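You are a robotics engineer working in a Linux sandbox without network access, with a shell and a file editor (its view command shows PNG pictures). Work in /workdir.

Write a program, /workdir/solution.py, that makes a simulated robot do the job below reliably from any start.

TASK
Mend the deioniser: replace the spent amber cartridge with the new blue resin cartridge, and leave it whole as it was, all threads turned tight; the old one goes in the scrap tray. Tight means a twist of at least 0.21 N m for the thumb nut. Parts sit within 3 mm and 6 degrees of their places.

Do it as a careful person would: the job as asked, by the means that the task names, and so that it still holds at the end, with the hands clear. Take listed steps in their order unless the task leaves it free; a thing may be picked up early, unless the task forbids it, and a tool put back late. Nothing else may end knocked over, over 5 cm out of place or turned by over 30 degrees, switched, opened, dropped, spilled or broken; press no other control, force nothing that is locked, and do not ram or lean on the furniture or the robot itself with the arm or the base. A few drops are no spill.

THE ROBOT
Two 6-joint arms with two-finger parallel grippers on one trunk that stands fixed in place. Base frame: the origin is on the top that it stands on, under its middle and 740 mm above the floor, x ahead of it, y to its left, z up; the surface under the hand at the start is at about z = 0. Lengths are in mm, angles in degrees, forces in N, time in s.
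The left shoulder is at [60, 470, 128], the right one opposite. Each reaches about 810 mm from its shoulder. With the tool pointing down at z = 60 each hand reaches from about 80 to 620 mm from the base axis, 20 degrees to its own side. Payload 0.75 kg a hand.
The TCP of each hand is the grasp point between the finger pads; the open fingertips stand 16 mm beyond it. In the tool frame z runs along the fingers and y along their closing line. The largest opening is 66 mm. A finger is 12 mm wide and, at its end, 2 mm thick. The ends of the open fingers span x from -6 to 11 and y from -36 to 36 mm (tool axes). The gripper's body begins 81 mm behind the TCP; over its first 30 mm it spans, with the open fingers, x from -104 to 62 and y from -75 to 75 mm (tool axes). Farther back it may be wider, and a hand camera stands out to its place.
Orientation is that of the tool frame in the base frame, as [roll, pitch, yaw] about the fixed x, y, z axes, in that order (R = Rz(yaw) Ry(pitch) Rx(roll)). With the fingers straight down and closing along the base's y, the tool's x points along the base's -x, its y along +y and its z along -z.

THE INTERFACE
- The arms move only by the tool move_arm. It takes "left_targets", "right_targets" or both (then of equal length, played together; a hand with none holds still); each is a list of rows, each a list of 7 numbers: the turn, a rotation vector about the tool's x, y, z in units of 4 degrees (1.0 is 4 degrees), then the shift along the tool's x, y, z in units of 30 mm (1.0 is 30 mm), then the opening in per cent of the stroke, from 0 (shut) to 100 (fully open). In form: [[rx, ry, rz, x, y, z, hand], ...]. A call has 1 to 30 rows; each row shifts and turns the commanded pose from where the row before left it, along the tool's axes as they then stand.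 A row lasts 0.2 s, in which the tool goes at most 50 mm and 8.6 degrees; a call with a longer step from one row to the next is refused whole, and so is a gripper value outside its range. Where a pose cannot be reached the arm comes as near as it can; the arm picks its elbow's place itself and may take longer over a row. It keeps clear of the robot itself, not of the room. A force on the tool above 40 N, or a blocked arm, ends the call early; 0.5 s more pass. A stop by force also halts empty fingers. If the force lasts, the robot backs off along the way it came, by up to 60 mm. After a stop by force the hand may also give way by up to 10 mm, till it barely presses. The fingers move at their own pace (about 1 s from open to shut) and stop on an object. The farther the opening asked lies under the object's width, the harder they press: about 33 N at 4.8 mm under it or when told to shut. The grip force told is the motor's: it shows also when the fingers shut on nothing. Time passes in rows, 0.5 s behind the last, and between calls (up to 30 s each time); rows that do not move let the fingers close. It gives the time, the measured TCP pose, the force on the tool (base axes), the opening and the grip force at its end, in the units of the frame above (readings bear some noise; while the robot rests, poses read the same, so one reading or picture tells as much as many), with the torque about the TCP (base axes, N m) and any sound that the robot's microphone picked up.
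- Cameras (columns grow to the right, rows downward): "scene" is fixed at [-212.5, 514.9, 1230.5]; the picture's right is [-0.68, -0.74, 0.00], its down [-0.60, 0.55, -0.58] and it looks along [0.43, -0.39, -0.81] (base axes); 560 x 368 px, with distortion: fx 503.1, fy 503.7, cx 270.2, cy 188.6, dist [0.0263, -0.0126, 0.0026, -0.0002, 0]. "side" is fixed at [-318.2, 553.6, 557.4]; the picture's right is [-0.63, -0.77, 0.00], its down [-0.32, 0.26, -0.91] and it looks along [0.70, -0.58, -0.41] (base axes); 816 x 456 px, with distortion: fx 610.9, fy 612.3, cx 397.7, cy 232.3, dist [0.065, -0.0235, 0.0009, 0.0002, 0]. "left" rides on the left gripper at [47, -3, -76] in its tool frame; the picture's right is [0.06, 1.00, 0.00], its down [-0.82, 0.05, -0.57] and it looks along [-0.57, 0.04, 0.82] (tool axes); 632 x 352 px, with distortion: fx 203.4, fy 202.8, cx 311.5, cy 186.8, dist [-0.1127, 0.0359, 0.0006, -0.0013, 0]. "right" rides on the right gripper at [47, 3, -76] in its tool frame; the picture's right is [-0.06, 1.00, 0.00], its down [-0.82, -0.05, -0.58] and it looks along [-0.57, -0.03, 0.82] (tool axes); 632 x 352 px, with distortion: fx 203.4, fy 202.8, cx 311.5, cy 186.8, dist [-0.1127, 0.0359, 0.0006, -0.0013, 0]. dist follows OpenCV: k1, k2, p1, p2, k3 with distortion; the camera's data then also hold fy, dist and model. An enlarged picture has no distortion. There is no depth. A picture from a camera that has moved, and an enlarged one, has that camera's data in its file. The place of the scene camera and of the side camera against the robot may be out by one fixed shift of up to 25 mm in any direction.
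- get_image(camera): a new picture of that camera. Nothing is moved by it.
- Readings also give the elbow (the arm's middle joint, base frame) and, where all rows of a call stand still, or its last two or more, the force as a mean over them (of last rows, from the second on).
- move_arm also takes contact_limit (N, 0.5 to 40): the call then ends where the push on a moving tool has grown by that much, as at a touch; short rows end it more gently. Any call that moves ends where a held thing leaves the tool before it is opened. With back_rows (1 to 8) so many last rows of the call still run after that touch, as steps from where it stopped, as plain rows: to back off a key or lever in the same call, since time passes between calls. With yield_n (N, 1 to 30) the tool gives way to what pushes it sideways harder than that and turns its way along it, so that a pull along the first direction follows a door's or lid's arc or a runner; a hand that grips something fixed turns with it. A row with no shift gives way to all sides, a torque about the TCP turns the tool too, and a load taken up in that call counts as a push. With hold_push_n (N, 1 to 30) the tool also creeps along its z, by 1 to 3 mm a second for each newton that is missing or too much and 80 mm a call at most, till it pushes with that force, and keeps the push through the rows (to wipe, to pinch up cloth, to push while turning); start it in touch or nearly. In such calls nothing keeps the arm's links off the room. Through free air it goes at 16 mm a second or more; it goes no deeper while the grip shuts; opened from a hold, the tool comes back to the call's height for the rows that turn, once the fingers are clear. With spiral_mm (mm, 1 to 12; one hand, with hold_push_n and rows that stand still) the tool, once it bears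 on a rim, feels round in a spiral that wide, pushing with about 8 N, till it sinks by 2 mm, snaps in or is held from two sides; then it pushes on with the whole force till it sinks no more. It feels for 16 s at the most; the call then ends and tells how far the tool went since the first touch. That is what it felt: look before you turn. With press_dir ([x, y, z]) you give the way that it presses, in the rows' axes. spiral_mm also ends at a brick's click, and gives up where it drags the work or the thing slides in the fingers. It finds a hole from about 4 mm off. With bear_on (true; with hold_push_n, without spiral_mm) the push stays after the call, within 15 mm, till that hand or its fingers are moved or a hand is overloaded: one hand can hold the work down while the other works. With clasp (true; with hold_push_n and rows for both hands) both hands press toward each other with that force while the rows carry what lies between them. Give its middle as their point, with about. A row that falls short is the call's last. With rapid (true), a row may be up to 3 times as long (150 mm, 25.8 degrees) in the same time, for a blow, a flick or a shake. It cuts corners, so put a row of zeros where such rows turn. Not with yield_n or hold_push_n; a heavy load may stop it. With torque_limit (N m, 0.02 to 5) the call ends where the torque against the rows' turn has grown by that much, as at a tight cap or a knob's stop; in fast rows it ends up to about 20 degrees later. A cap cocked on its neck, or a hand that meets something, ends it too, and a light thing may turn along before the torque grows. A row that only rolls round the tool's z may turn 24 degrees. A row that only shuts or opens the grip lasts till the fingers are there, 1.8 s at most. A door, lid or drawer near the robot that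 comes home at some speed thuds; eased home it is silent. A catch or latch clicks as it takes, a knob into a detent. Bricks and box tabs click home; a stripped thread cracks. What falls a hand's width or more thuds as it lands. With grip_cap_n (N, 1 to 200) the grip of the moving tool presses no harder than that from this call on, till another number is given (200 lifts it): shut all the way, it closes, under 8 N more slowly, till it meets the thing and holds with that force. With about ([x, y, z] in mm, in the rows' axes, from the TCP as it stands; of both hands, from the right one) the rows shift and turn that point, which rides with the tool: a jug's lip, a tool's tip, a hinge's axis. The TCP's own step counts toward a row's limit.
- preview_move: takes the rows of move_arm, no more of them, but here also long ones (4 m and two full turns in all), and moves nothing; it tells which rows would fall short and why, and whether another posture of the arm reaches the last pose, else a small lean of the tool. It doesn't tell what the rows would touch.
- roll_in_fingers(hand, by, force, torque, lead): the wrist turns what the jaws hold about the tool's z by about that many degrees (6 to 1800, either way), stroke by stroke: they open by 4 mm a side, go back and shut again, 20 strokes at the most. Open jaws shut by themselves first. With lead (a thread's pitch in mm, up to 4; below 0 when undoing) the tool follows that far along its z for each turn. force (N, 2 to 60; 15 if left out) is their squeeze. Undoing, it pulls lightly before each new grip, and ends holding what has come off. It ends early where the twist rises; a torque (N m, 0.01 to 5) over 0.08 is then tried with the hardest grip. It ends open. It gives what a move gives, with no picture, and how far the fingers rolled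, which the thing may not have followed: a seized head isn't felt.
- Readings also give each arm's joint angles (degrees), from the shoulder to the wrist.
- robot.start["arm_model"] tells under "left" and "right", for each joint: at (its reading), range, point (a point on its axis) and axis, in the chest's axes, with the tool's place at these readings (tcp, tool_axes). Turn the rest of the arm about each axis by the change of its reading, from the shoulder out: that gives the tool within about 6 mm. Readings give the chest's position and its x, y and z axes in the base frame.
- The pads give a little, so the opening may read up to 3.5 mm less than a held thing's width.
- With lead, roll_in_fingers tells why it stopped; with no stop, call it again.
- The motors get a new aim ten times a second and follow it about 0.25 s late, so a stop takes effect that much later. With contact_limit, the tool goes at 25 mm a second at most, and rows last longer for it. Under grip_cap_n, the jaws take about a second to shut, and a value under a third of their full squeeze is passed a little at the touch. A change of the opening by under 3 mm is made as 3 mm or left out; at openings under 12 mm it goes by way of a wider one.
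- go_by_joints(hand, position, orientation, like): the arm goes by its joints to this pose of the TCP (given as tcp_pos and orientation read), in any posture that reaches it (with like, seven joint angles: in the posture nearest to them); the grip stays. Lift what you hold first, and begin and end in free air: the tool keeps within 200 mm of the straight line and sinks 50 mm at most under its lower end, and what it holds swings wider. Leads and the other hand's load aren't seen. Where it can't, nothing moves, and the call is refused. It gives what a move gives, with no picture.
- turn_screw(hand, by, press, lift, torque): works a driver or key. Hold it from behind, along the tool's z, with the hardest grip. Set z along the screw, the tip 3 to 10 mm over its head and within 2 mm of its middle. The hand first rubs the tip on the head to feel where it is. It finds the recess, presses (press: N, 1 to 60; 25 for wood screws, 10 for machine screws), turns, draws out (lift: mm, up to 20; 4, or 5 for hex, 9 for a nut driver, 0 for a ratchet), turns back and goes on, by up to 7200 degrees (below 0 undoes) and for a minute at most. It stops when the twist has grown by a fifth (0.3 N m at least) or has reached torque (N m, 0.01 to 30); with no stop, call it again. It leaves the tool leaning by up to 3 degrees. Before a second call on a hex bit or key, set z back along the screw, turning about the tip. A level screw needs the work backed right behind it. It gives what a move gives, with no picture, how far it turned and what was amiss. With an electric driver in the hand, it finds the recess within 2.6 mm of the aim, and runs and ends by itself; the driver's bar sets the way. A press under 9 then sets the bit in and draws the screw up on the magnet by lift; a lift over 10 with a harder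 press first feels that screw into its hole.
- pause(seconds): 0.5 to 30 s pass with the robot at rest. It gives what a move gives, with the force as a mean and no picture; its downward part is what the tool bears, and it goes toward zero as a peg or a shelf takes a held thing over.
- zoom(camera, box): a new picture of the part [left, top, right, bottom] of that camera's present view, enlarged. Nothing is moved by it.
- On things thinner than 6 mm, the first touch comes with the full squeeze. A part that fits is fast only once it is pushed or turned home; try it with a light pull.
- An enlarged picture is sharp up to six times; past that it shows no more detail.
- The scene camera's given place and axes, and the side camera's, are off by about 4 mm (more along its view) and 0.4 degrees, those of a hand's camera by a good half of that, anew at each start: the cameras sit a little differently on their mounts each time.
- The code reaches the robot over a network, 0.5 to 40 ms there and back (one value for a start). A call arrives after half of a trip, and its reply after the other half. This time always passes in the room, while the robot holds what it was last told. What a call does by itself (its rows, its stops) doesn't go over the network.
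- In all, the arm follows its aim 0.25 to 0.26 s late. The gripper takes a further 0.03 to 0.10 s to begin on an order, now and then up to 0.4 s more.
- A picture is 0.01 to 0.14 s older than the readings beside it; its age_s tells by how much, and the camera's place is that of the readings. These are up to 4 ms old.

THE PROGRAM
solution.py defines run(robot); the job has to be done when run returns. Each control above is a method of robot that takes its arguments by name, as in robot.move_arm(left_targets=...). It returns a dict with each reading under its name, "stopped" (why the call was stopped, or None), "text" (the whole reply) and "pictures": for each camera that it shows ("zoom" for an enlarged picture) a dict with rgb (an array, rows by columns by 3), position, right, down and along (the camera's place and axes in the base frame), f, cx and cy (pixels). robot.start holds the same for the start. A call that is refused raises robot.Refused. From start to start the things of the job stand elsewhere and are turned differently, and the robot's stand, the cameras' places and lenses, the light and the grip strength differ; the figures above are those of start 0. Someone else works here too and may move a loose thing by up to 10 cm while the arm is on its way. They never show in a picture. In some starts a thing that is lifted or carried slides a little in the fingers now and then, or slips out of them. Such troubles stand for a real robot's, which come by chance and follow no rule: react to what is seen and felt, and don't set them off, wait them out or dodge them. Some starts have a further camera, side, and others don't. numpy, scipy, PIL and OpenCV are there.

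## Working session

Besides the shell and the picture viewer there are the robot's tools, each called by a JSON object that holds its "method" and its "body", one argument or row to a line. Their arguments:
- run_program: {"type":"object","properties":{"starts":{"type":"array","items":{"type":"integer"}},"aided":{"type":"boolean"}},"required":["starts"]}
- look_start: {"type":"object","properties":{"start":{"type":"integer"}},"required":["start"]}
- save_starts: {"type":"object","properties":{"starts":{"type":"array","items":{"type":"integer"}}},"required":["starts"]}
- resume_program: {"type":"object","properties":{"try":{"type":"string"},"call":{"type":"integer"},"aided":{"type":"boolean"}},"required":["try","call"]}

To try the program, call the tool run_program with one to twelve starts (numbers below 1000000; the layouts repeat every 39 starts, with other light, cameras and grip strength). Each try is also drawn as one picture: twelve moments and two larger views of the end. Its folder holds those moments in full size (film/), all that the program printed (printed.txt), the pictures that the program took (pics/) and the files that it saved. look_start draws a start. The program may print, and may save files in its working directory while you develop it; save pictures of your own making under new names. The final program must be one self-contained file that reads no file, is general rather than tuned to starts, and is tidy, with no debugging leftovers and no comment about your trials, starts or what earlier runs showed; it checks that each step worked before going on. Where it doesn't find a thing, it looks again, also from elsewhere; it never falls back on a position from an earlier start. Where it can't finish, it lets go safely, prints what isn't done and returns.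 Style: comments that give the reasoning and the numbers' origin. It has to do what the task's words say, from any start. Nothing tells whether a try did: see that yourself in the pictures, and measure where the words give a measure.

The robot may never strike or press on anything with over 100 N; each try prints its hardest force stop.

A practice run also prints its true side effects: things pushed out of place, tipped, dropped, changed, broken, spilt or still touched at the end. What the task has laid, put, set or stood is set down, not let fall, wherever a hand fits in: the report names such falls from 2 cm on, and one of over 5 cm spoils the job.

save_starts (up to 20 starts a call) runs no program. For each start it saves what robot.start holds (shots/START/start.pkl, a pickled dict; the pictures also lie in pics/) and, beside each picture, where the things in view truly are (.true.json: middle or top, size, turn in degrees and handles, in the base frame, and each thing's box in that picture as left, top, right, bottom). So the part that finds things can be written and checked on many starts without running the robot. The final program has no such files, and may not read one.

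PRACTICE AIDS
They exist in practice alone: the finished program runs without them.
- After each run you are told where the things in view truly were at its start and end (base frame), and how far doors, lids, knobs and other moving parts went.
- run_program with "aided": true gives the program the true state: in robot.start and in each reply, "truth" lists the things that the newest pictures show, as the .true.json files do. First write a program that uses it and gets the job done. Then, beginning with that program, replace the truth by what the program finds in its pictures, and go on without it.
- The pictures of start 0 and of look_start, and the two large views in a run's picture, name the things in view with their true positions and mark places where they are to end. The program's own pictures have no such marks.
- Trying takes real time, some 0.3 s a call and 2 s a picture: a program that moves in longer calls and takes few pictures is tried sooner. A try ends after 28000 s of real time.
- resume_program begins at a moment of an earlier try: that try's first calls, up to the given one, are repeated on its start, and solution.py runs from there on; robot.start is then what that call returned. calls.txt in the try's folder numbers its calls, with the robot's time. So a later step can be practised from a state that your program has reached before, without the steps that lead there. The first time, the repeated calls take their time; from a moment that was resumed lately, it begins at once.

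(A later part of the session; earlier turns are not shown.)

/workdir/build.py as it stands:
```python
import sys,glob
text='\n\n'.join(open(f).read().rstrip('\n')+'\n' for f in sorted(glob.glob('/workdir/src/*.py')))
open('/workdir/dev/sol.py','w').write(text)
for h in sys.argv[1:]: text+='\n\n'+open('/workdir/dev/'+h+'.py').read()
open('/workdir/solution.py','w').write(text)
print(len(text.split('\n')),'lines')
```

```bash
cd /workdir; cat src/e_job.py
```

```text
# ---------------------------------------------------------------- handling

# How each part is handled. above: the TCP's height over its underside, so that the fingertips hold its
# widest band and stay off what it stands on. along: where it lies along the tool's x; the pads' tips are
# centred at 3.7, but a nut has to be on the roll axis. way: how far it goes down its rod or spigot, or
# into its cup. aim: about half of the play that it has there.
Grip = namedtuple('Grip', 'above along width opening force way aim')
GRIPS = {'nut': Grip(21.5, 0, 30, 52, 20, 11, .6), 'sleeve': Grip(20.3, 3.5, 19.6, 38, 15, 21, .7),
         'seal': Grip(19, 3.7, 27, 36, 18, 14, .4), 'head': Grip(21, 2, 41.6, 62, 40, 37, .6),
         'amber': Grip(62, 2, 40, 56, 25, 10, .8), 'blue': Grip(62, 2, 40, 60, 25, 10, .8)}
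# What a part touches in the deioniser; the fingers cannot keep away from these.
NEIGHBOURS = {'nut': ('sleeve 1', 'sleeve 2', 'head'), 'sleeve': ('head', 'base'), 'seal': ('amber', 'blue'),
              'head': ('amber', 'blue', 'seal'), 'amber': (), 'blue': ('base',)}
# The tilts at which a fallen part can come to rest and look different.
TILTS = {'nut': (0, 90, 180), 'sleeve': (0, 90), 'amber': (0, 90), 'blue': (0, 90)}
# A part is tipped by a quarter turn from this lean of the hand to 90 degrees less. At both, the lowest
# corner of the gripper's body is about as high as the TCP.
TIPPING = 52


def grip_of(name):
    return GRIPS[kind(name)]


def usual_hold(name, lean=0):
    return inv(hand_pose([0, 0, grip_of(name).above], 0, lean) @ at(-grip_of(name).along, 0))


def by_faces(hold):
    """Whether a part's axis lies along the closing line."""
    return abs(hold[1, 2]) > .7


def slant(hold):
    """The hand's lean at which a part in that hold is upright."""
    return np.degrees(np.arctan2(-hold[0, 2], -hold[2, 2]))


def tool_poses(name, T, hold):
    """The hand's poses that have a part at T with that hold, over the turns that leave a standing part alike."""
    turns = [0] if abs(T[2, 2]) < .7 else [0, 180] if name == 'head' else range(0, 360, 15)
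    return [T @ at(0, 0, 0, turn) @ inv(hold) for turn in turns]


def pinches(name, T, leans, turns):
    """Hand poses on the thickest piece of a part that lies anyhow, with the fingertips 2 mm or more off the ground."""
    _, centre, half, _ = max(shape(name), key=lambda solid: solid[2].prod())
    yaw = heading(T) if abs(T[2, 2]) > .7 else np.degrees(np.arctan2(-T[1, 2], -T[0, 2]))
    poses = []
    for lean, turn in itertools.product(leans, turns):
        P = hand_pose(apply(T, centre), yaw + turn, lean) @ at(-3.7, 0, -12 if half[0] < 19 else -4)
        poses.append(raised(P, max(0, 2 + extent(name, T)[0] - tips(P))))
    return poses


def grasps(name, T, lean):
    """The grasps that give the usual hold on an upright part, or else those from which it can be tipped towards upright."""
    if T[2, 2] > .7:
        return tool_poses(name, T, usual_hold(name, lean))
    return pinches(name, T, [TIPPING], range(0, 360, 30) if T[2, 2] < -.7 else [0])


def other_grasps(name, T):
    """Grasps that will do to get a part out of a corner; a thin one on its rim can be taken by its faces too."""
    if name == 'head' or abs(T[2, 2]) < .7:
        return pinches(name, T, (0, 15, -15, 30, -30), range(0, 360, 90 if kind(name) in ('nut', 'sleeve') else 180))
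    return pinches(name, T, (0, 15, -15, 30, -30), range(0, 360, 30))


class Handler(Bench):
    """Picking parts up and setting them down."""

    def room(self, name, T, lift):
        """The clearance, up to 25, of the open hand at T on a part; far below 0 if it cannot get there and lift."""
        if not (self.reaches(T) and self.reaches(raised(T, lift))):
            return -np.inf
        ignore = (name,) if name in self.loose else (name, *NEIGHBOURS[kind(name)])
        return min(self.clearance(T, grip_of(name).opening, ignore), 25)

    def choose(self, name, poses, lift, roll=None):
        """Of the poses, the one nearest to roll; without it, the one with most room and little leaning and rolling."""
        now = self.posture(self.arm.true())[6]

        def merit(T):
            room, posture = self.room(name, T, lift), self.posture(T)
            if roll is not None and room > -np.inf:
                return -abs(posture[6] - roll)
            return room - 15 * norm(posture[3:6]) - abs(posture[6] - now) / 100
        T = max(poses, key=merit)
        if merit(T) == -np.inf:
            raise Trouble(f'the {name} is out of reach')
        return T

    # -- keeping track

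    def note(self, name, T):
        if name in self.mounted:
            self.mounted[name] = inv(self.arm.device()) @ T
        else:
            self.loose[name] = T

    def locate(self, name, views=None):
        """Look at a part from where the hand is and note its place; False if it is not about where it was."""
        T = self.pose(name)
        views = views or self.arm.look(None if name == 'tray' else middle(name, T))
        if name in self.loose:
            around = [at(x, y) @ T for x, y in itertools.product((0, -11, 11), repeat=2) if x or y]
            T = self.examine(name, views, [5, 5, .5], [.3, .3, 4], farther=around)
        else:  # it can be off its place by its play alone
            T = self.examine(name, views, [1, 1, .3], [.2, .2, .5], (4, 2, 2)) if self.sight(views) else None
        if T is not None:
            self.note(name, levelled(T))
        return T is not None

    def perched(self, name, views=None):
        """Look whether a part is on its rod or spigot or in its cup, at whatever height, and note where."""
        views = views or self.arm.look(middle(name, self.arm.device() @ HOME[name]))
        self.mounted[name] = HOME[name]
        if not self.sight(views):
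            return False
        higher = [raised(self.pose(name), dz) for dz in range(6, grip_of(name).way, 6)]
        T = self.examine(name, views, [1, 1, 3], [2, 2, 1], farther=higher)
        if T is not None:
            self.note(name, T)
        return T is not None

    def seek_base(self):
        """Find the deioniser again. The picture is wide enough for all of it if it lies across."""
        arm = self.arm
        for side in (90, -90, 45):
            self.travel(self.viewpoint(apply(arm.device(), [0, 0, 100]), 160, heading(arm.device()) + side))
            views = arm.look()
            if self.sight(views) or self.regain(views):
                return
        raise Trouble('the deioniser was not found again')

    def seek(self, name):
        """A part is not where it was: look on its place if it was there, then around, then all over the table."""
        arm, centre = self.arm, self.pose(name)[:3, 3] * [1, 1, 0]
        if name in self.mounted:
            self.seek_base()
            for side in (90, -90):
                self.travel(self.viewpoint(middle(name, self.pose(name)), 70, heading(arm.device()) + side))
                if self.perched(name):
                    return
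            del self.mounted[name]
            self.loose[name] = at(*centre)
        # It may lie on the table, on the base or on the head.
        levels = (0,) if name in ('tray', 'head') else (0, 22, 113)
        rests = [raised(laid(name, pitch(tilt)), level) for tilt in TILTS.get(kind(name), [0]) for level in levels]
        around = [self.viewpoint(centre, 230, arm.bearing(centre) + turn) for turn in (0, 120, -120)]
        refuted = []
        for standpoint in around + [hand_pose([x, y, 300], yaw, lean) for x, y, yaw, lean in SURVEY[0] + SURVEY[1]]:
            self.travel(standpoint)
            for T in self.search(name, arm.look(), Floor.CENTRE, Floor.RADIUS, rests):
                place = middle(name, T)
                if self.floor.room(place) > -50 and all(norm(place - other) > 30 for other in refuted):
                    self.loose[name] = T
                    if name == 'tray' or self.identify(name, rests):
                        return
                    refuted.append(place)
                    break
        raise Trouble(f'the {name} was not found again')

    def identify(self, name, rests):
        """Look from near by whether a part is where a far look suggests, and how it lies."""
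        arm, place = self.arm, middle(name, self.pose(name))
        try:
            self.travel(self.viewpoint(place, 160 if name == 'head' else 90 + height(name) / 2, arm.bearing(place)))
        except Trouble:
            return False
        views = arm.look(None if name == 'head' else place)[-1:]
        found = self.search(name, views, place[:2], 60, rests, .62)
        if found:
            self.loose[name] = found[0]
        return bool(found)

    # -- taking

    def approach(self, name, lean=0, roll=None):
        """Bring the open fingers down beside a part."""
        arm, grip = self.arm, grip_of(name)
        for _ in range(5):
            before = self.pose(name)
            low, top = extent(name, before)
            top = min(top, low + SHOULDER_OF_CARTRIDGE) + 4  # the fingers come down from 4 mm over its full width
            poses = grasps(name, before, lean)
            lift = top - tips(poses[0]) + 6
            if (lean or name in self.loose) and max(self.room(name, T, lift) for T in poses) < 6:
                poses += other_grasps(name, before)
            grasp = self.choose(name, poses, lift, roll)
            depth = top - tips(grasp)
            over = raised(grasp @ at(0, 0, -25), depth)
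            over = raised(over, min(0, arm.headroom(over)))
            self.travel(over)
            arm.grip(grip.opening)
            if not self.locate(name):
                self.seek(name)
                continue
            grasp = levelled(self.pose(name)) @ inv(levelled(before)) @ grasp
            start = arm.above(grasp, depth)
            arm.glide(start)
            arm.settle(start, PADS, .8 if kind(name) in ('nut', 'seal') else 1.3, 1.5, 6)
            way = arm.true()[2, 3] - grasp[2, 3]
            if arm.plunge(way, way - 1.5, 4) > way - 2.5:
                arm.relax()
                return
            arm.glide(over)
        raise Trouble(f'the fingers do not get round the {name}')

    def holding(self, name):
        width = height(name) if by_faces(inv(self.arm.true()) @ self.pose(name)) else grip_of(name).width
        return abs(self.arm.width - width + 1) < 3  # the pads give about 1 mm

    def close_on(self, name, force):
        self.arm.grip(0, force)
        self.arm.relax()
        if not self.holding(name):
            raise Trouble(f'the {name} is not between the fingers')

    def take(self, name, hold):
        """Note a part as held, where the shut fingers must have it."""
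        self.held, self.hold = name, at(0, -middle(name, hold)[1]) @ hold
        self.mounted.pop(name, None)
        self.loose.pop(name, None)

    def lift(self, name, lean):
        arm, grip = self.arm, grip_of(name)
        self.approach(name, lean)
        # A seal that no spigot keeps round is squashed by 0.35 mm per N.
        self.close_on(name, 2 if name == 'seal' and self.pose(name)[2, 3] < 40 else grip.force)
        way = grip.way + 10 if name in self.mounted else 20
        self.take(name, inv(arm.true()) @ self.pose(name))
        # One picture cannot tell a shift across from a shift down. Now the height is known, so it shows the first.
        T = self.examine(name, arm.look(middle(name, self.pose(name)), name == 'head'), [1.5, .4, .3], [.5, .5, 1], (5, 3, 2, 2))
        if T is not None:
            self.hold = inv(arm.true()) @ T
        arm.glide(raised(arm.true(), way), 4, free=False)
        self.check_hold()

    def pick(self, name, lean=0):
        """Get the usual hold on a part. One that lies askew or in a corner goes by way of free table."""
        for _ in range(6):
            if self.held != name:
                self.lift(name, lean)
            if abs(slant(self.hold) - lean) < 10 and not by_faces(self.hold):
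                return
            self.park(lean)
        raise Trouble(f'the {name} does not come upright')

    def check_hold(self, views=None):
        """See how far the part has slid and swung between the fingers; False if the pictures do not tell."""
        name, T = self.held, self.pose(self.held)
        if not self.holding(name):
            raise Trouble(f'the {name} slipped out')
        views = views or self.arm.look(middle(name, T), name == 'head')
        slid = [raised(T, -dz) for dz in (4, 8, 12, 17, 22, 28, -5) if dz < height(name)]
        T = self.examine(name, views, [.15, .3, 3], [.7, 1.5, 1], farther=slid)
        if T is None:
            T = self.examine(name, views, [2, .4, 3], [.7, 8, 1], farther=slid)
        if T is not None:
            self.hold = inv(self.arm.true()) @ T
        return T is not None

    # -- setting down

    def let_go(self, name):
        arm = self.arm
        arm.relax()
        arm.grip(grip_of(name).opening)
        self.held = None
        arm.glide(raised(arm.true(), min(min(height(name), 40) + 20, arm.headroom(arm.true()))), 8)

    def spot(self, name, hold, lean=0, keep=()):
        """A pose on free table, as upright as the hold allows, at which a part can be left and taken again.

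        It is near the middle of the arm's reach and clear of the parts keep.
        """
        arm, others = self.arm, self.parts(self.held) + list(keep)
        leans = [0] if by_faces(hold) else wrap(slant(hold) + np.array([0, 90, -90, 180]))
        rest = laid(name, hand_pose([0, 0, 0], 0, next(a for a in leans if TIPPING - 100 < a < TIPPING + 8)) @ hold)
        cells = self.floor.grid[::3, ::3].reshape(-1, 3)
        cells = cells[(abs(arm.radius(cells) - 345) < 140) & (self.floor.room(cells) > 16)]
        ends = [(x, 0, 8) for x in np.linspace(-95, 95, 7)] if name == 'head' else [(0, 0, 8)]
        rated = []
        for yaw in range(0, 180, 15 if name == 'head' else 180):
            points = cells[:, None] + apply(at(0, 0, 0, yaw), ends)
            room = np.minimum(self.floor.room(points), distance(points, others) - 15).min(1)
            rated += [(min(r, 50) - abs(arm.radius(p) - 320) / 15, at(*p, yaw))
                      for r, p in zip(room, cells) if r > (30 if height(name) > 40 else 16)]
        best, most = None, 6
        for _, place in sorted(rated, key=lambda item: -item[0])[::len(rated) // 120 + 1]:
            for turn in range(0, 360, 180 if name == 'head' else 45):
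                T = place @ at(0, 0, 0, turn) @ rest
                room = self.room(name, T @ inv(hold), 20)
                if room > most:
                    room = min(room, max(self.room(name, P, 40) for P in grasps(name, T, lean)[::1 if name == 'head' else 3]))
                if room > 18:
                    return T
                if room > most:
                    best, most = T, room
        if best is None:
            raise Trouble(f'there is no free place for the {name}')
        return best

    def set_down(self, T, lift=20):
        """Set the held part down at T."""
        arm, name = self.arm, self.held
        goal = self.choose(name, tool_poses(name, T, self.hold), lift)
        self.travel(raised(goal, lift))
        sure = self.check_hold()
        goal = raised(goal, extent(name, T)[0] - extent(name, goal @ self.hold)[0])
        if sure:
            arm.glide(arm.above(goal, 8))
        arm.plunge(arm.true()[2, 3] - goal[2, 3] + 6, 7, 4)
        self.loose[name] = at(*middle(name, self.pose(name))[:2], extent(name, T)[0]) @ laid(name, self.pose(name))
        self.let_go(name)

    def park(self, lean=0):
        """Set the held part on free table; the small ones leave room for the head."""
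        keep = []
        if 'head' in self.mounted and 'amber' in self.mounted:
            keep.append((shape('head'), self.spot('head', usual_hold('head'))))
        self.set_down(self.spot(self.held, self.hold, lean, keep))
```

```bash
cd /workdir; cat src/f_job.py; cat dev/h.py
```

```text
# ---------------------------------------------------------------- the job

# Where to aim, try after try, if a part seems to land on a rim: in tool axes, as multiples of the part's
# aim. The second is meant to miss; it shows how high the rim is, better than the arm's calibration does.
MISSES = [(0, 0), (0, 6), (0, 0), (2, 0), (-2, 0), (0, 2), (0, -2), (2, 2), (-2, -2), (2, -2), (-2, 2)]
LEAD = 1.25  # the pitch of the M8 rods
NUT_FREE = HOME['nut 1'][2, 3] + 6 * LEAD  # a nut has six turns of thread; here it only rests on its rod
SWEEP = 135  # a stroke rolls the wrist from this reading to its opposite
TIGHT = .29  # the 0.21 N m asked for, and three times the noise of a reading
STIFFNESS = .011  # the most that a seated nut's twist grows per degree


class Job(Handler):

    def __init__(self, robot):
        super().__init__(robot)
        self.idle = []  # torque readings while a nut runs freely: the wrist's own friction

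    # -- fitting

    def home(self, name):
        return self.pose('blue') @ at(0, 0, SHOULDER_OF_CARTRIDGE) if name == 'seal' else self.arm.device() @ HOME[name]

    def fit_over(self, name, roll=None):
        """Bring the held part over its place and a few mm onto or into it."""
        arm, grip = self.arm, grip_of(name)
        nut = kind(name) == 'nut'
        depth = ROD_TOP - NUT_FREE if nut else 7

        def goal(roll):
            return self.choose(name, tool_poses(name, raised(self.home(name), grip.way - depth), self.hold), depth + 18, roll)
        highest = -np.inf
        for miss in MISSES:
            over = raised(goal(roll), depth + 16)
            roll = self.posture(over)[6]
            # The part hides its own place, so the look is taken from a little to the side.
            aside = [at(0, 55), at(0, -55)] if name == 'head' else [at(4 if name == 'seal' else -12, 0)]
            self.travel(next((over @ P for P in aside if self.reaches(over @ P) and self.clearance(over @ P, arm.width) > 12), over))
            views = arm.look(self.pose(name)[:3, 3])
            if not self.check_hold(views):
                raise Trouble(f'the {name} is not held as it was')
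            if name == 'seal' and not self.locate('blue', views):
                self.seek('blue')
                continue
            if name != 'seal' and not self.sight(views):
                self.seek_base()
                continue
            T = goal(roll) @ at(*np.multiply(miss, grip.aim))
            start, yaw = arm.above(T, depth + 5), .3 if name == 'head' else 5  # 0.3 degrees is 0.5 mm at a rod
            arm.glide(start)
            if not arm.settle(start, self.hold[:3, 3], grip.aim, yaw, 8):
                arm.settle(start, self.hold[:3, 3], 1.6 * grip.aim, 1.6 * yaw, 8)
            way = arm.true()[2, 3] - T[2, 3]
            if arm.plunge(way + 2 * nut, 4, 4) > way - depth / 2 or arm.true()[2, 3] < highest - .6 * depth:
                return
            highest = max(highest, arm.true()[2, 3])
            arm.glide(raised(arm.true(), 12), 4)
        raise Trouble(f'the {name} does not go onto its place')

    def press_home(self, name):
        """Lower the held part till it bears; tells how far above its place that is."""
        arm, z = self.arm, self.home(name)[2, 3]
        if self.pose(name)[2, 3] > z + 6:
            arm.glide(raised(arm.true(), z + 4 - self.pose(name)[2, 3]), 3, free=False)
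        arm.plunge(self.pose(name)[2, 3] - z + 4, 3, 5)
        return self.pose(name)[2, 3] - z

    def seated(self, name, views=None):
        """Look whether a part is in its place: within 2.5 mm and 4 degrees, a little less than is allowed."""
        if not self.perched(name, views):
            return False
        off = gap(self.pose(name), self.home(name))
        return norm(off[:3]) < 2.5 and norm(off[3:]) < np.radians(4)

    def put_on(self, name):
        self.pick(name)
        for _ in range(3):
            self.fit_over(name)
            if self.press_home(name) < 3.5:
                break
            self.arm.glide(raised(self.arm.true(), self.home(name)[2, 3] + grip_of(name).way + 8 - self.pose(name)[2, 3]), 4, free=False)
        else:
            raise Trouble(f'the {name} sticks above its place')
        self.mounted[name] = HOME[name]
        self.let_go(name)
        if not self.seated(name):
            raise Trouble(f'the {name} is not in its place')

    def sealed(self):
        """Look whether the seal lies round the blue cartridge's spigot. It need not be right down: the head does that."""
        self.seal_rides, self.loose['seal'] = False, self.home('seal')
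        views = self.arm.look(self.home('seal')[:3, 3])
        T = self.examine('seal', views, [2, 2, 4], [5, 5, 1]) if self.locate('blue', views) else None
        if T is not None and norm(gap(T, self.home('seal'))[:2]) < 3.5:
            self.seal_rides = True
            del self.loose['seal']
        return self.seal_rides

    def move_seal(self):
        if self.seal_rides and self.sealed():
            return
        self.pick('seal')
        self.fit_over('seal')
        self.press_home('seal')
        self.let_go('seal')
        if not self.sealed():
            raise Trouble('the seal is not on the blue cartridge')

    # -- the old cartridge

    def in_tray(self):
        """The place on the tray's floor that is nearest to the shoulder and 10 mm clear of the walls."""
        T = self.pose('tray')
        return T @ at(*np.clip(apply(inv(T), self.arm.shoulder)[:2], [-12, -37], [12, 37]), 4)

    def scrap(self):
        arm = self.arm
        if not self.held:
            self.seek('tray')
        place = self.in_tray()[:3, 3]
        T = at(*place, arm.bearing(place))
        # A far tray is reached by leaning the hand, with 85 mm to spare for clearing its wall.
        lean = next((lean for lean in range(0, 35, 5) if arm.headroom(T @ inv(usual_hold('amber', lean))) > 85), 35)
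        self.pick('amber', lean)
        for _ in range(3):
            self.travel(raised(self.choose('amber', tool_poses('amber', self.in_tray(), self.hold), 40), 40))
            if self.locate('tray'):
                break
            self.seek('tray')
        self.set_down(self.in_tray(), 40)
        if not self.locate('amber') or (abs(apply(inv(self.pose('tray')), self.pose('amber')[:3, 3])[:2]) > [30, 55]).any():
            raise Trouble('the amber cartridge is not in the tray')

    # -- the nuts

    def turn(self, name, degrees, **options):
        """Turn the gripped nut clockwise and follow its thread; tells why that was stopped, if it was."""
        arm, before = self.arm, self.arm.q[5]
        stopped = arm.roll(degrees, LEAD * degrees / 360, **options)
        self.mounted[name] = raised(self.mounted[name], LEAD * (arm.q[5] - before) / (2 * np.pi))
        return stopped

    def stroke(self, name, degrees, force, **options):
        """Grip and turn in two halves; easing off between them keeps the hand from dragging the deioniser."""
        self.close_on(name, force)
        for _ in range(2):
            stopped = self.turn(name, degrees / 2, **options)
            if stopped:
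                return False
            self.idle.append(abs(self.arm.torque))
            self.arm.relax()
        return True

    def wind_back(self, name, degrees):
        """Open, roll the wrist back to that reading, and follow the nut up or down.

        Each stroke leaves the soft wrist a little askew, so the hand is also set straight over the rod again.
        """
        arm = self.arm
        arm.grip(GRIPS['nut'].opening)
        arm.roll(np.degrees(arm.q[5]) - degrees)
        arm.settle(hand_pose(self.pose(name)[:3, 3] + [0, 0, GRIPS['nut'].above], heading(arm.true())), PADS, 2.5, 10, 3, 1.5)

    def unscrew(self, name):
        arm = self.arm
        self.approach(name, roll=-SWEEP)
        for count in range(14):  # eight strokes, unless the fingers slip
            self.stroke(name, np.degrees(arm.q[5]) - SWEEP, GRIPS['nut'].force if count else 200)
            if self.mounted[name][2, 3] > NUT_FREE + .5:
                self.mounted[name][2, 3] = NUT_FREE
                hold = inv(arm.true()) @ self.pose(name)
                if arm.plunge(-6, 3, 8) > 4.5:
                    break
                arm.relax()
            self.wind_back(name, -SWEEP)
        else:
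            raise Trouble(f'the {name} does not come off')
        self.take(name, hold)
        arm.cov = arm.loosened(1.5, .7)
        arm.glide(raised(arm.true(), 12))
        self.check_hold()

    def take_off(self, name):
        if name in self.mounted and kind(name) == 'nut':
            self.unscrew(name)
        self.pick(name)
        self.park()

    def run_down(self, name):
        """Screw a nut on as far as it was. It is not tightened yet: one nut alone would tip the head."""
        arm = self.arm
        if name in self.mounted:  # an attempt that failed may have left it askew on the thread
            self.unscrew(name)
        self.pick(name)
        self.fit_over(name, SWEEP)
        self.held, self.mounted[name] = None, raised(HOME[name], 6 * LEAD)
        while True:
            left = (self.mounted[name][2, 3] - HOME[name][2, 3]) / LEAD * 360 - 20  # the last 20 degrees are the tightening
            sweep = np.degrees(arm.q[5]) + SWEEP
            if not self.stroke(name, min(left, sweep), GRIPS['nut'].force, torque_limit=.15) or left < sweep + 10:
                break
            self.wind_back(name, SWEEP)
        self.let_go(name)
        arm.cov = arm.loosened(1.5, .7)
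        if not self.seated(name):
            raise Trouble(f'the {name} is not screwed down')

    def tighten(self, name):
        """Turn a nut in ever smaller steps till two readings running show it tight; tells how far that was."""
        arm, friction, turned = self.arm, np.median(self.idle), 0
        for _ in range(5):
            self.approach(name, roll=SWEEP)
            self.close_on(name, 200)
            start, twists = arm.true()[:2, 3], [0, TIGHT - .06]
            # Slipping fingers creep off the nut sideways; then, and at the end of the roll, the grip is taken anew.
            while min(twists[-2:]) < TIGHT - .02 and twists[-1] < TIGHT + .07 and np.degrees(arm.q[5]) > -SWEEP \
                    and norm(arm.true()[:2, 3] - start) < 2.5 and self.holding(name):
                step = np.clip((TIGHT - twists[-1]) / STIFFNESS, 4, 15)
                self.turn(name, step)
                turned += step
                twists.append(arm.torque - friction)
            self.let_go(name)
            if min(twists[-2:]) >= TIGHT - .02 or twists[-1] >= TIGHT + .07:
                return turned
        raise Trouble(f'the {name} does not get tight')

    def tighten_both(self):
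        """Tighten the nuts in turn, till one is found still tight after the other was done."""
        self.tighten('nut 2')
        for name in ('nut 1', 'nut 2') * 2:
            if self.tighten(name) < 25:
                return
        raise Trouble('the nuts do not stay tight')

    # -- all of it

    def inspect(self):
        """Look at the deioniser from both sides, and leave the hand high above it."""
        arm, wrong = self.arm, [name for name in self.mounted if kind(name) in ('blue', 'head', 'nut')]
        for side in (90, -90, 45, -135):
            self.travel(self.viewpoint(apply(arm.device(), [0, 0, 100]), 130, heading(arm.device()) + side))
            views = arm.look()
            wrong = [name for name in wrong if not self.seated(name, views)]
            if not wrong:
                return
        raise Trouble('not seen in place: ' + ', '.join(wrong))

    def steps(self):
        return ([('find the things', self.survey)]
                + [(f'take off the {name}', self.take_off, name) for name in ('nut 1', 'nut 2', 'sleeve 1', 'sleeve 2', 'head')]
                + [('move the seal to the blue cartridge', self.move_seal), ('stand the amber cartridge in the tray', self.scrap)]
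                + [('put in the blue cartridge', self.put_on, 'blue'), ('make sure of its seal', self.move_seal)]
                + [(f'put on the {name}', self.put_on, name) for name in ('head', 'sleeve 1', 'sleeve 2')]
                + [(f'screw on the {name}', self.run_down, name) for name in ('nut 1', 'nut 2')]
                + [('tighten the nuts', self.tighten_both), ('check the deioniser', self.inspect)])

    def attempt(self, text, step, *args):
        """Do a step, up to six times; each step takes up its work where it finds it."""
        for count in range(6):
            try:
                if count:
                    self.recover(count > 1)
                step(*args)
                return True
            except (Trouble, self.arm.robot.Refused) as trouble:
                print(f'Trying to {text}: {trouble}.')
        return False

    def recover(self, afresh):
        """Get the hand free after a failure. Look for a lost part; set a held one down, if it is to be taken afresh."""
        arm, name = self.arm, self.held
        arm.relax()
        if name:
            arm.grip(0)  # the fingers take a moment to close on the gap that a part has left
        lost = name and not self.holding(name)
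        if lost:
            T, self.held = self.pose(name), None
            if norm(gap(T, arm.device() @ HOME[name])[:2]) < 25:
                self.mounted[name] = HOME[name]
            else:
                self.loose[name] = at(*T[:2, 3], 0, heading(T))
        if not self.held:
            arm.grip(max(min(66, arm.width + 18), 36))
        arm.glide(raised(arm.true(), min(45, arm.headroom(arm.true()))), 5, free=False)
        if lost and name == 'seal' and norm(gap(T, self.home(name))[:2]) < 25 and self.sealed():
            return
        if lost:
            self.seek(name)
        elif name and afresh and name != 'seal':
            self.park()


def run(robot):
    job = Job(robot)
    steps = job.steps()
    while steps and job.attempt(*steps[0]):
        steps.pop(0)
    if steps:
        print('Not done: ' + '; '.join(text for text, *_ in steps) + '.')
    else:
        print('The deioniser is mended.')
import re,pickle,time,traceback,json,os
np.set_printoptions(precision=1,suppress=True,linewidth=200)
CFG=json.load(open('/workdir/dev/cfg.json'))
K6=np.array([1,1,1,57.3,57.3,57.3])
class Tap:
    def __init__(s,robot,n=0): s.robot=robot; s.n=n; s.start=robot.start; s.Refused=robot.Refused; s.last=robot.start
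    def __getattr__(s,n):
        def f(**k):
            s.n+=1; r=getattr(s.robot,n)(**k); s.last=r
            ex=[l for l in r['text'].split('\n') if n=='move_arm' and re.search('sound|hear|click|thud|crack|left the|short',l,re.I)]
            watch(r)
            if r.get('stopped') or ex: log('!!',r.get('stopped'),ex)
            return r
        return f
SEEN={}
def watch(r):
    for t in r.get('truth',[]):
        if t['name'] in ('deioniser base','blue resin cartridge','spent tray','deioniser head','spent amber cartridge'):
            p=np.array(t.get('centre',t.get('top'))); o=SEEN.get(t['name']); SEEN[t['name']]=p
            if o is not None and norm(p-o)>(2.5 if 'base' in t['name'] else 12) and norm(p[:2]-ST['job'].arm.read[:2,3])>(0 if 'base' in t['name'] else 45) and (ST['job'].held or '-')[:4] not in t['name']: log('## MOVED',t['name'],o,p,t['yaw'],t.get('tilt'))
LOG=open('log.txt','w'); ST={}
def log(*a):
    print('[%d]'%ST['tap'].n,*a,file=LOG); LOG.flush()
def wrap_m(cls,name,after):
    f=getattr(cls,name)
    def g(self,*a,**k):
        n=ST['tap'].n; r=f(self,*a,**k); after(self,r,ST['tap'].n-n,*a,**k); return r
    setattr(cls,name,g)
def draw(view,parts,others=[]):
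    im=np.clip(view.image@inv(OPPONENT).T*view.grey,0,255).astype(np.uint8)[...,::-1].copy()
    P,*rest=part_edges(view,parts,others)
    if len(P):
        n,o,w=match(view,P,*rest,round(2*view.zoom))
        for p,k,x in zip(view.project(P),w,o): cv2.circle(im,tuple(np.round(p*8).astype(int).tolist()),8,(0,255,0) if k>0 and abs(x)<1.1*view.zoom else (0,0,255),-1,cv2.LINE_AA,3)
    return cv2.resize(im,(632,352))
_fp=fit_parts
def fit_parts(views,parts,others,*a):
    f=_fp(views,parts,others,*a); ST['fit']=(f,views,parts,others); ST.setdefault('fits',[]).append(ST['fit']); return f
def fitinfo(tag):
    f,views,parts,others=ST['fit']; name='f%04d_%s.jpg'%(ST['tap'].n,tag.replace(' ',''))
    if CFG.get('draw',1) or f.score<.6: cv2.imwrite(name,np.hstack([draw(v,[(a,f.motion@b) for a,b in parts],others) for v in views]))
    return '%s %s sc %.2f/%d'%(tag,f.step*K6,f.score,f.count)
_sight=Bench.sight
def sight_(self,*a):
    ST['fits']=[]; D=self.arm.device(); r=_sight(self,*a); fs=ST['fits']
    ST['fit']=next((f for f in fs if f[0].estimate[0] is self.arm.state),fs[0])
    log('  ',fitinfo('sight'),r,'' if len(fs)==1 else 'first %.2f/%d moved %s'%(fs[0][0].score,fs[0][0].count,(gap(self.arm.device(),D)*K6)[[0,1,5]])); return r
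Bench.sight=sight_
_ex=Bench.examine
def ex_(s,name,*a,**k):
    ST['fits']=[]; T0=s.pose(name); r=_ex(s,name,*a,**k); fs=ST['fits']
    ST['fit']=max(fs,key=lambda f:f[0].score*f[0].count) if r is None else min(fs,key=lambda f:norm(f[0].motion@f[2][0][1]-r))
    log('  ',fitinfo('ex '+name),'' if len(fs)==1 else 'of %d first %.2f total %s'%(len(fs),fs[0][0].score,None if r is None else gap(r,T0)[:3])); return r
Bench.examine=ex_
wrap_m(Bench,'search',lambda s,r,n,name,*a,**k: log('  search',name,[(T[:2,3],round(heading(T))) for T in r[:2]]))
def settled(s,r,n,T,point,*a,**k): log('   settle',r,n,apply(T,point)-apply(s.true(),point),(gap(T,s.true())*K6)[3:])
wrap_m(Arm,'settle',settled)
wrap_m(Arm,'plunge',lambda s,r,n,d,*a,**k: log('   plunge %.1f of %.1f n%d Fz %.1f z %.1f'%(r,d,n,s.push,s.true()[2,3])))
def dev(s): return apply(inv(s.device()),s.true()[:3,3])
wrap_m(Arm,'grip',lambda s,r,n,o,f=None: log('   grip',o,f,'w',s.width,s.reply['left_gripper_force'],'dev',dev(s)) if o==0 else None)
wrap_m(Arm,'roll',lambda s,r,n,d,*a,**k: log('   roll %d q7 %.1f M %.2f F %s dev %s'%(d,np.degrees(s.q[5]),s.torque,np.array(s.reply['left_wrist_force']),dev(s)),r or '',np.degrees(s.q[:5]).round(2).tolist() if CFG.get('q') else '') if s.opening==0 or CFG.get('q') else None)
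wrap_m(Bench,'travel',lambda s,r,n,T: log(' travel',T[:3,3],'roll %d r %d err'%(s.posture(T)[6],s.arm.radius(T[:3,3])),gap(T,s.arm.true())*K6))
wrap_m(Job,'seated',lambda s,r,n,name,*a: log('  seated',name,r,(gap(s.mounted[name],HOME[name])*K6)))
wrap_m(Job,'seek',lambda s,r,n,name: log('  SOUGHT',name,s.pose(name)[:3,3],name in s.mounted))
wrap_m(Job,'press_home',lambda s,r,n,name: log('  press_home %.1f'%r))
wrap_m(Job,'tighten',lambda s,r,n,name: log('  tighten',name,r,'friction %.3f'%np.median(s.idle)))
wrap_m(Job,'check_hold',lambda s,r,n,*a: log('  hold',s.held,s.hold[:3,3],s.hold[:2,2]*57.3,r))
def tr(*names):
    r=ST['tap'].get_image(camera='scene'); log('TRUTH',*['%s %s y%d t%s|'%(t['name'][:9],np.array(t.get('centre',t.get('top'))),t['yaw'],t.get('tilt')) for t in r.get('truth',[]) if any(n in t['name'] for n in names)])
def peek(P,rad=60,cams=('scene','side')):
    robot=ST['tap']
    for cam in cams:
        if cam not in ST['cams']: continue
        v=View(robot.get_image(camera=cam)['pictures'][cam]); c=v.project(np.array(P)); k=rad*v.f[0]/norm(P-v.pose[:3,3])
        try: robot.zoom(camera=cam,box=[int(max(0,c[0]-k)),int(max(0,c[1]-k*.6)),int(min(v.size[0],c[0]+k)),int(min(v.size[1],c[1]+k*.6))])
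        except robot.Refused: pass
def save(job,i):
    r=job.arm.robot; job.arm.robot=None; rep=job.arm.reply; job.arm.reply={k:v for k,v in rep.items() if k!='pictures'}
    pickle.dump((r.n,i,ST['cams'],job.__dict__|{'arm':job.arm.__dict__|{'whole':None,'w':job.arm.whole.__dict__|{'image':None,'free':None}},'floor':job.floor and job.floor.__dict__}),open('step%02d.pkl'%i,'wb')); job.arm.robot=r
def load(robot,f):
    n,i,ST['cams'],d=pickle.load(open(f,'rb')); ST['tap']=Tap(robot,n); job=Job.__new__(Job); job.__dict__={'seal_rides':False,'idle':[]}|d; d=job.__dict__
    a=Arm.__new__(Arm); a.__dict__=d['arm']; a.robot=ST['tap']; job.arm=a
    if 'w' in a.__dict__: a.whole=View.__new__(View); a.whole.__dict__=a.w
    if d['floor']: fl=Floor.__new__(Floor); fl.__dict__=d['floor']; job.floor=fl
    return job,i
def dump(job):
    ST['dumps']=ST.get('dumps',0)+1; save(job,100+ST['dumps']); tr('')
def run(robot):
    t0=time.time(); c0=time.process_time()
    if CFG.get('resume'): job,first=load(robot,'/workdir/runs/'+CFG['resume'])
    else: ST['tap']=Tap(robot); ST['cams']=list(robot.start['pictures']); job,first=Job(ST['tap']),0
    ST['job']=job
    try:
        for i,(text,f,*a) in list(enumerate(job.steps()))[first:CFG.get('last',99)]:
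            log('== STEP',i,f.__name__,*a)
            def g(*a):
                try: f(*a)
                except Exception: log('XX',traceback.format_exc()[-900:]); dump(job); raise
            if not job.attempt(text,g,*a): print('FAILED',text); break
            save(job,i+1); print('%d@%d'%(i+1,ST['tap'].n),end=' ')
        if 'extra' in globals(): extra(job)
    except Exception: log(traceback.format_exc()); print(traceback.format_exc()[-500:])
    print('real %.0f s cpu %.0f'%(time.time()-t0,time.process_time()-c0))
```

```bash
cd /workdir; cat dev/ed.py; cat dev/lv.sh; cat dev/t7.py; cat dev/x3.py; python - <<'E'
import sys; sys.path.insert(0,'dev')
from ed import *
E
echo '{"draw":0}' > dev/cfg.json; python build.py h
```

```text
def sub(f,*pairs):
    f='/workdir/src/'+f if '/' not in f else f
    s=open(f).read()
    for a,b in pairs:
        assert s.count(a)==1,(f,a,s.count(a))
        s=s.replace(a,b)
    open(f,'w').write(s)
def between(f,a,b,new):
    f='/workdir/src/'+f if '/' not in f else f
    s=open(f).read(); i=s.index(a); j=s.index(b,i+1) if b else len(s)
    open(f,'w').write(s[:i]+new+s[j:])
#!/bin/bash
# lv.sh run from to [exclude-regex]
awk -v a=$2 -v b=$3 '{n=substr($1,2)+0; if ($1 ~ /^\[/) on=(n>=a && n<=b); if(on) print}' /workdir/runs/$1/log.txt | sed 's/  */ /g; s/\[ /[/g; s/ \]/]/g; s/-0\. /0 /g; s/\. / /g; s/\.\]/]/g' | grep -Ev "${4:-^$}" | cut -c1-170
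import pickle,sys,glob,time,numpy as np
sys.path.insert(0,'/workdir/dev'); from sol import *
np.set_printoptions(precision=0,suppress=True,linewidth=200)
def load(f):
    n,i,c,d=pickle.load(open(f,'rb')); j=Job.__new__(Job); j.__dict__=d; a=Arm.__new__(Arm); a.__dict__=d['arm']; j.arm=a
    fl=Floor.__new__(Floor); fl.__dict__=d['floor']; j.floor=fl; return j
if __name__=='__main__':
  seen=set()
  for f in sorted(glob.glob('/workdir/runs/0[3-9]*/step01.pkl'))[::-1]:
    s=f.split('start')[1].split('/')[0]
    if s in seen or int(f.split('/')[3][:3])<35: continue
    seen.add(s); j=load(f); out=[]; t=time.time()
    try:
        for name in ('nut 1','nut 2','sleeve 1','sleeve 2','head'):
            r0=max(j.room(name,T,30) for T in grasps(name,j.pose(name),0))
            j.take(name,usual_hold(name))
            keep=[(shape('head'),j.spot('head',usual_hold('head')))] if 'head' in j.mounted else []
            T=j.spot(name,j.hold,0,keep); j.held=None; j.loose[name]=T; out.append('%.0f'%r0)
        out.append('|')
        out+=['%.0f'%max(j.room(n,T,30) for T in grasps(n,j.pose(n),0)) for n in list(j.loose)+['seal','amber'] if n!='tray']
        out.append('| tip')
        for name in ('blue','nut 1'):
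            P=j.pose(name)
            for tilt in (90,180)[:1+(name!='blue')]:
                T=laid(name,pitch(tilt))
                for G in (other_grasps(name,T)[0],grasps(name,T,0)[0]):
                    j.take(name,inv(G)@T)
                    try: S=j.spot(name,j.hold); out.append('%.0f/%d'%(min(j.room(name,S@inv(j.hold),20),max(j.room(name,Q,40) for Q in grasps(name,S,0))),np.degrees(np.arccos(S[2,2].clip(-1,1)))+.5))
                    except Trouble: out.append('NONE')
            j.held=None; j.loose[name]=P
    except Trouble as e: out.append(str(e))
    print(s,*out,'%.0fs'%(time.time()-t))
def extra(job):
    arm=job.arm
    try:
        tr('blue','tray','base')
        job.pick('blue'); print('hold',job.hold[:3,3])
        T=arm.true()
        job.travel(job.choose('blue',job.tool_poses('blue',raised(job.home('blue'),130),job.hold),10)); job.check_hold(); print('hold',job.hold[:3,3])
        job.travel(T); job.check_hold(); print('hold',job.hold[:3,3])
    except Trouble as e:
        print('TROUBLE',e,ST['tap'].n,arm.true()[:3,3],arm.width); dump(job)
1773 lines
```

{"method": "run_program", "body": {
  "starts": [25,27],
  "aided": true
}}

```text
start 25: the program ran to its end; ended at 517 s after 380 calls; force stops 0; side effects: di seal1 is still touched; picture: runs/041_start25/film.png
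truly, at the start (base frame, mm): deioniser base middle [219.0, 152.0, 67.0], turned -87.0 degrees; carbon cartridge middle [217.0, 210.0, 64.0], turned -87.0 degrees; blue resin cartridge middle [280.0, 390.0, 42.0], turned 61.0 degrees; fine filter cartridge middle [222.0, 94.0, 64.0], turned -87.0 degrees; deioniser head middle [219.0, 152.0, 105.0], turned -87.0 degrees; pressure sleeve middle [215.0, 252.0, 118.0], turned -87.0 degrees; pressure sleeve middle [224.0, 52.0, 118.0], turned -87.0 degrees; thumb nut middle [215.0, 252.0, 131.0], turned -87.0 degrees; thumb nut middle [224.0, 52.0, 131.0], turned -87.0 degrees; spent amber cartridge middle [219.0, 152.0, 64.0], turned -87.0 degrees; spent tray top [276.0, -123.0, 4.0], turned -82.0 degrees; sonde body middle [340.0, -480.0, 38.0], turned -90.0 degrees; sealing ring middle [215.0, -480.0, 16.0], turned -90.0 degrees; battery middle [248.0, -355.0, 30.0], turned -90.0 degrees; leaflet middle [474.0, 270.0, 133.0], turned -90.0 degrees; seal rest middle [215.0, -480.0, 7.0], turned -90.0 degrees
truly, at the end (base frame, mm): deioniser base middle [219.0, 152.0, 67.0], turned -87.0 degrees; carbon cartridge middle [217.0, 210.0, 64.0], turned -87.0 degrees; cartridge seal middle [217.0, 210.0, 95.0], turned -87.0 degrees; blue resin cartridge middle [279.0, 390.0, 42.0], turned 61.0 degrees; cartridge seal middle [283.0, 395.0, 111.0], turned -40.0 degrees; fine filter cartridge middle [222.0, 95.0, 64.0], turned -87.0 degrees; cartridge seal middle [222.0, 95.0, 95.0], turned -88.0 degrees; deioniser head middle [107.0, 172.0, 8.0], turned 90.0 degrees; pressure sleeve middle [35.0, 220.0, 5.0], turned 16.0 degrees; pressure sleeve middle [284.0, 305.0, 5.0], turned -59.0 degrees; thumb nut middle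 [36.0, 137.0, 8.0], turned 85.0 degrees; thumb nut middle [283.0, 483.0, 8.0], turned 14.0 degrees; spent amber cartridge middle [220.0, 153.0, 64.0], turned -87.0 degrees; spent tray top [276.0, -123.0, 4.0], turned -82.0 degrees; leaflet middle [474.0, 270.0, 133.0], turned -90.0 degrees; sonde body middle [340.0, -480.0, 38.0], turned -90.0 degrees
1@20 2@115 3@206 4@227 5@248 6@273 Trying to move the seal to the blue cartridge: the seal is not on the blue cartridge.
Trying to move the seal to the blue cartridge: the seal was not found again.
Trying to move the seal to the blue cartridge: the seal is not held as it was.
Trying to move the seal to the blue cartridge: the seal is not held as it was.
Trying to move the seal to the blue cartridge: the seal is not held as it was.
Trying to move the seal to the blue cartridge: the seal is not held as it was.
FAILED move the seal to the blue cartridge
real 444 s cpu 34

start 27: the program ran to its end; ended at 510 s after 265 calls; force stops 0; side effects: bank hose orange5 b on the floor; bank hose orange5 b was pushed out of place; bank hose orange5 a was pushed out of place; picture: runs/041_start27/film.png
truly, at the start (base frame, mm): deioniser base middle [354.0, 353.0, 67.0], turned -87.0 degrees; carbon cartridge middle [351.0, 411.0, 64.0], turned -87.0 degrees; blue resin cartridge middle [257.0, 314.0, 42.0], turned 50.0 degrees; fine filter cartridge middle [357.0, 295.0, 64.0], turned -87.0 degrees; deioniser head middle [354.0, 353.0, 105.0], turned -87.0 degrees; pressure sleeve middle [349.0, 453.0, 118.0], turned -87.0 degrees; pressure sleeve middle [359.0, 253.0, 118.0], turned -87.0 degrees; thumb nut middle [349.0, 453.0, 131.0], turned -87.0 degrees; thumb nut middle [359.0, 253.0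, 131.0], turned -87.0 degrees; spent amber cartridge middle [354.0, 353.0, 64.0], turned -87.0 degrees; spent tray top [202.0, 70.0, 4.0], turned -143.0 degrees; sonde body middle [340.0, -480.0, 38.0], turned -90.0 degrees; battery middle [248.0, -355.0, 30.0], turned -90.0 degrees; sealing ring middle [215.0, -480.0, 16.0], turned -90.0 degrees; battery middle [202.0, -355.0, 30.0], turned -90.0 degrees; seal rest middle [215.0, -480.0, 7.0], turned -90.0 degrees
truly, at the end (base frame, mm): deioniser base middle [354.0, 353.0, 67.0], turned -87.0 degrees; carbon cartridge middle [351.0, 411.0, 64.0], turned -87.0 degrees; blue resin cartridge middle [257.0, 314.0, 42.0], turned 50.0 degrees; fine filter cartridge middle [357.0, 295.0, 64.0], turned -87.0 degrees; deioniser head middle [354.0, 353.0, 105.0], turned -87.0 degrees; pressure sleeve middle [348.0, 453.0, 119.0], turned -87.0 degrees; pressure sleeve middle [359.0, 253.0, 118.0], turned -87.0 degrees; thumb nut middle [115.0, 638.0, 8.0], turned -24.0 degrees; thumb nut middle [359.0, 253.0, 131.0], turned -87.0 degrees; spent amber cartridge middle [354.0, 353.0, 64.0], turned -87.0 degrees; spent tray top [202.0, 70.0, 4.0], turned -143.0 degrees; sonde body middle [340.0, -480.0, 38.0], turned -90.0 degrees; battery middle [248.0, -355.0, 30.0], turned -90.0 degrees; sealing ring middle [215.0, -480.0, 16.0], turned -90.0 degrees; battery middle [202.0, -355.0, 30.0], turned -90.0 degrees; seal rest middle [215.0, -480.0, 7.0], turned -90.0 degrees
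1@20 Trying to take off the nut 1: stopped in row 6 (left hand): the held thing left the tool; the commanded pose is now the measured one.
Trying to take off the nut 1: the nut 1 was not found again.
Trying to take off the nut 1: the nut 1 was not found again.
Trying to take off the nut 1: the nut 1 was not found again.
Trying to take off the nut 1: the nut 1 was not found again.
Trying to take off the nut 1: the nut 1 was not found again.
FAILED take off the nut 1
real 383 s cpu 107
```

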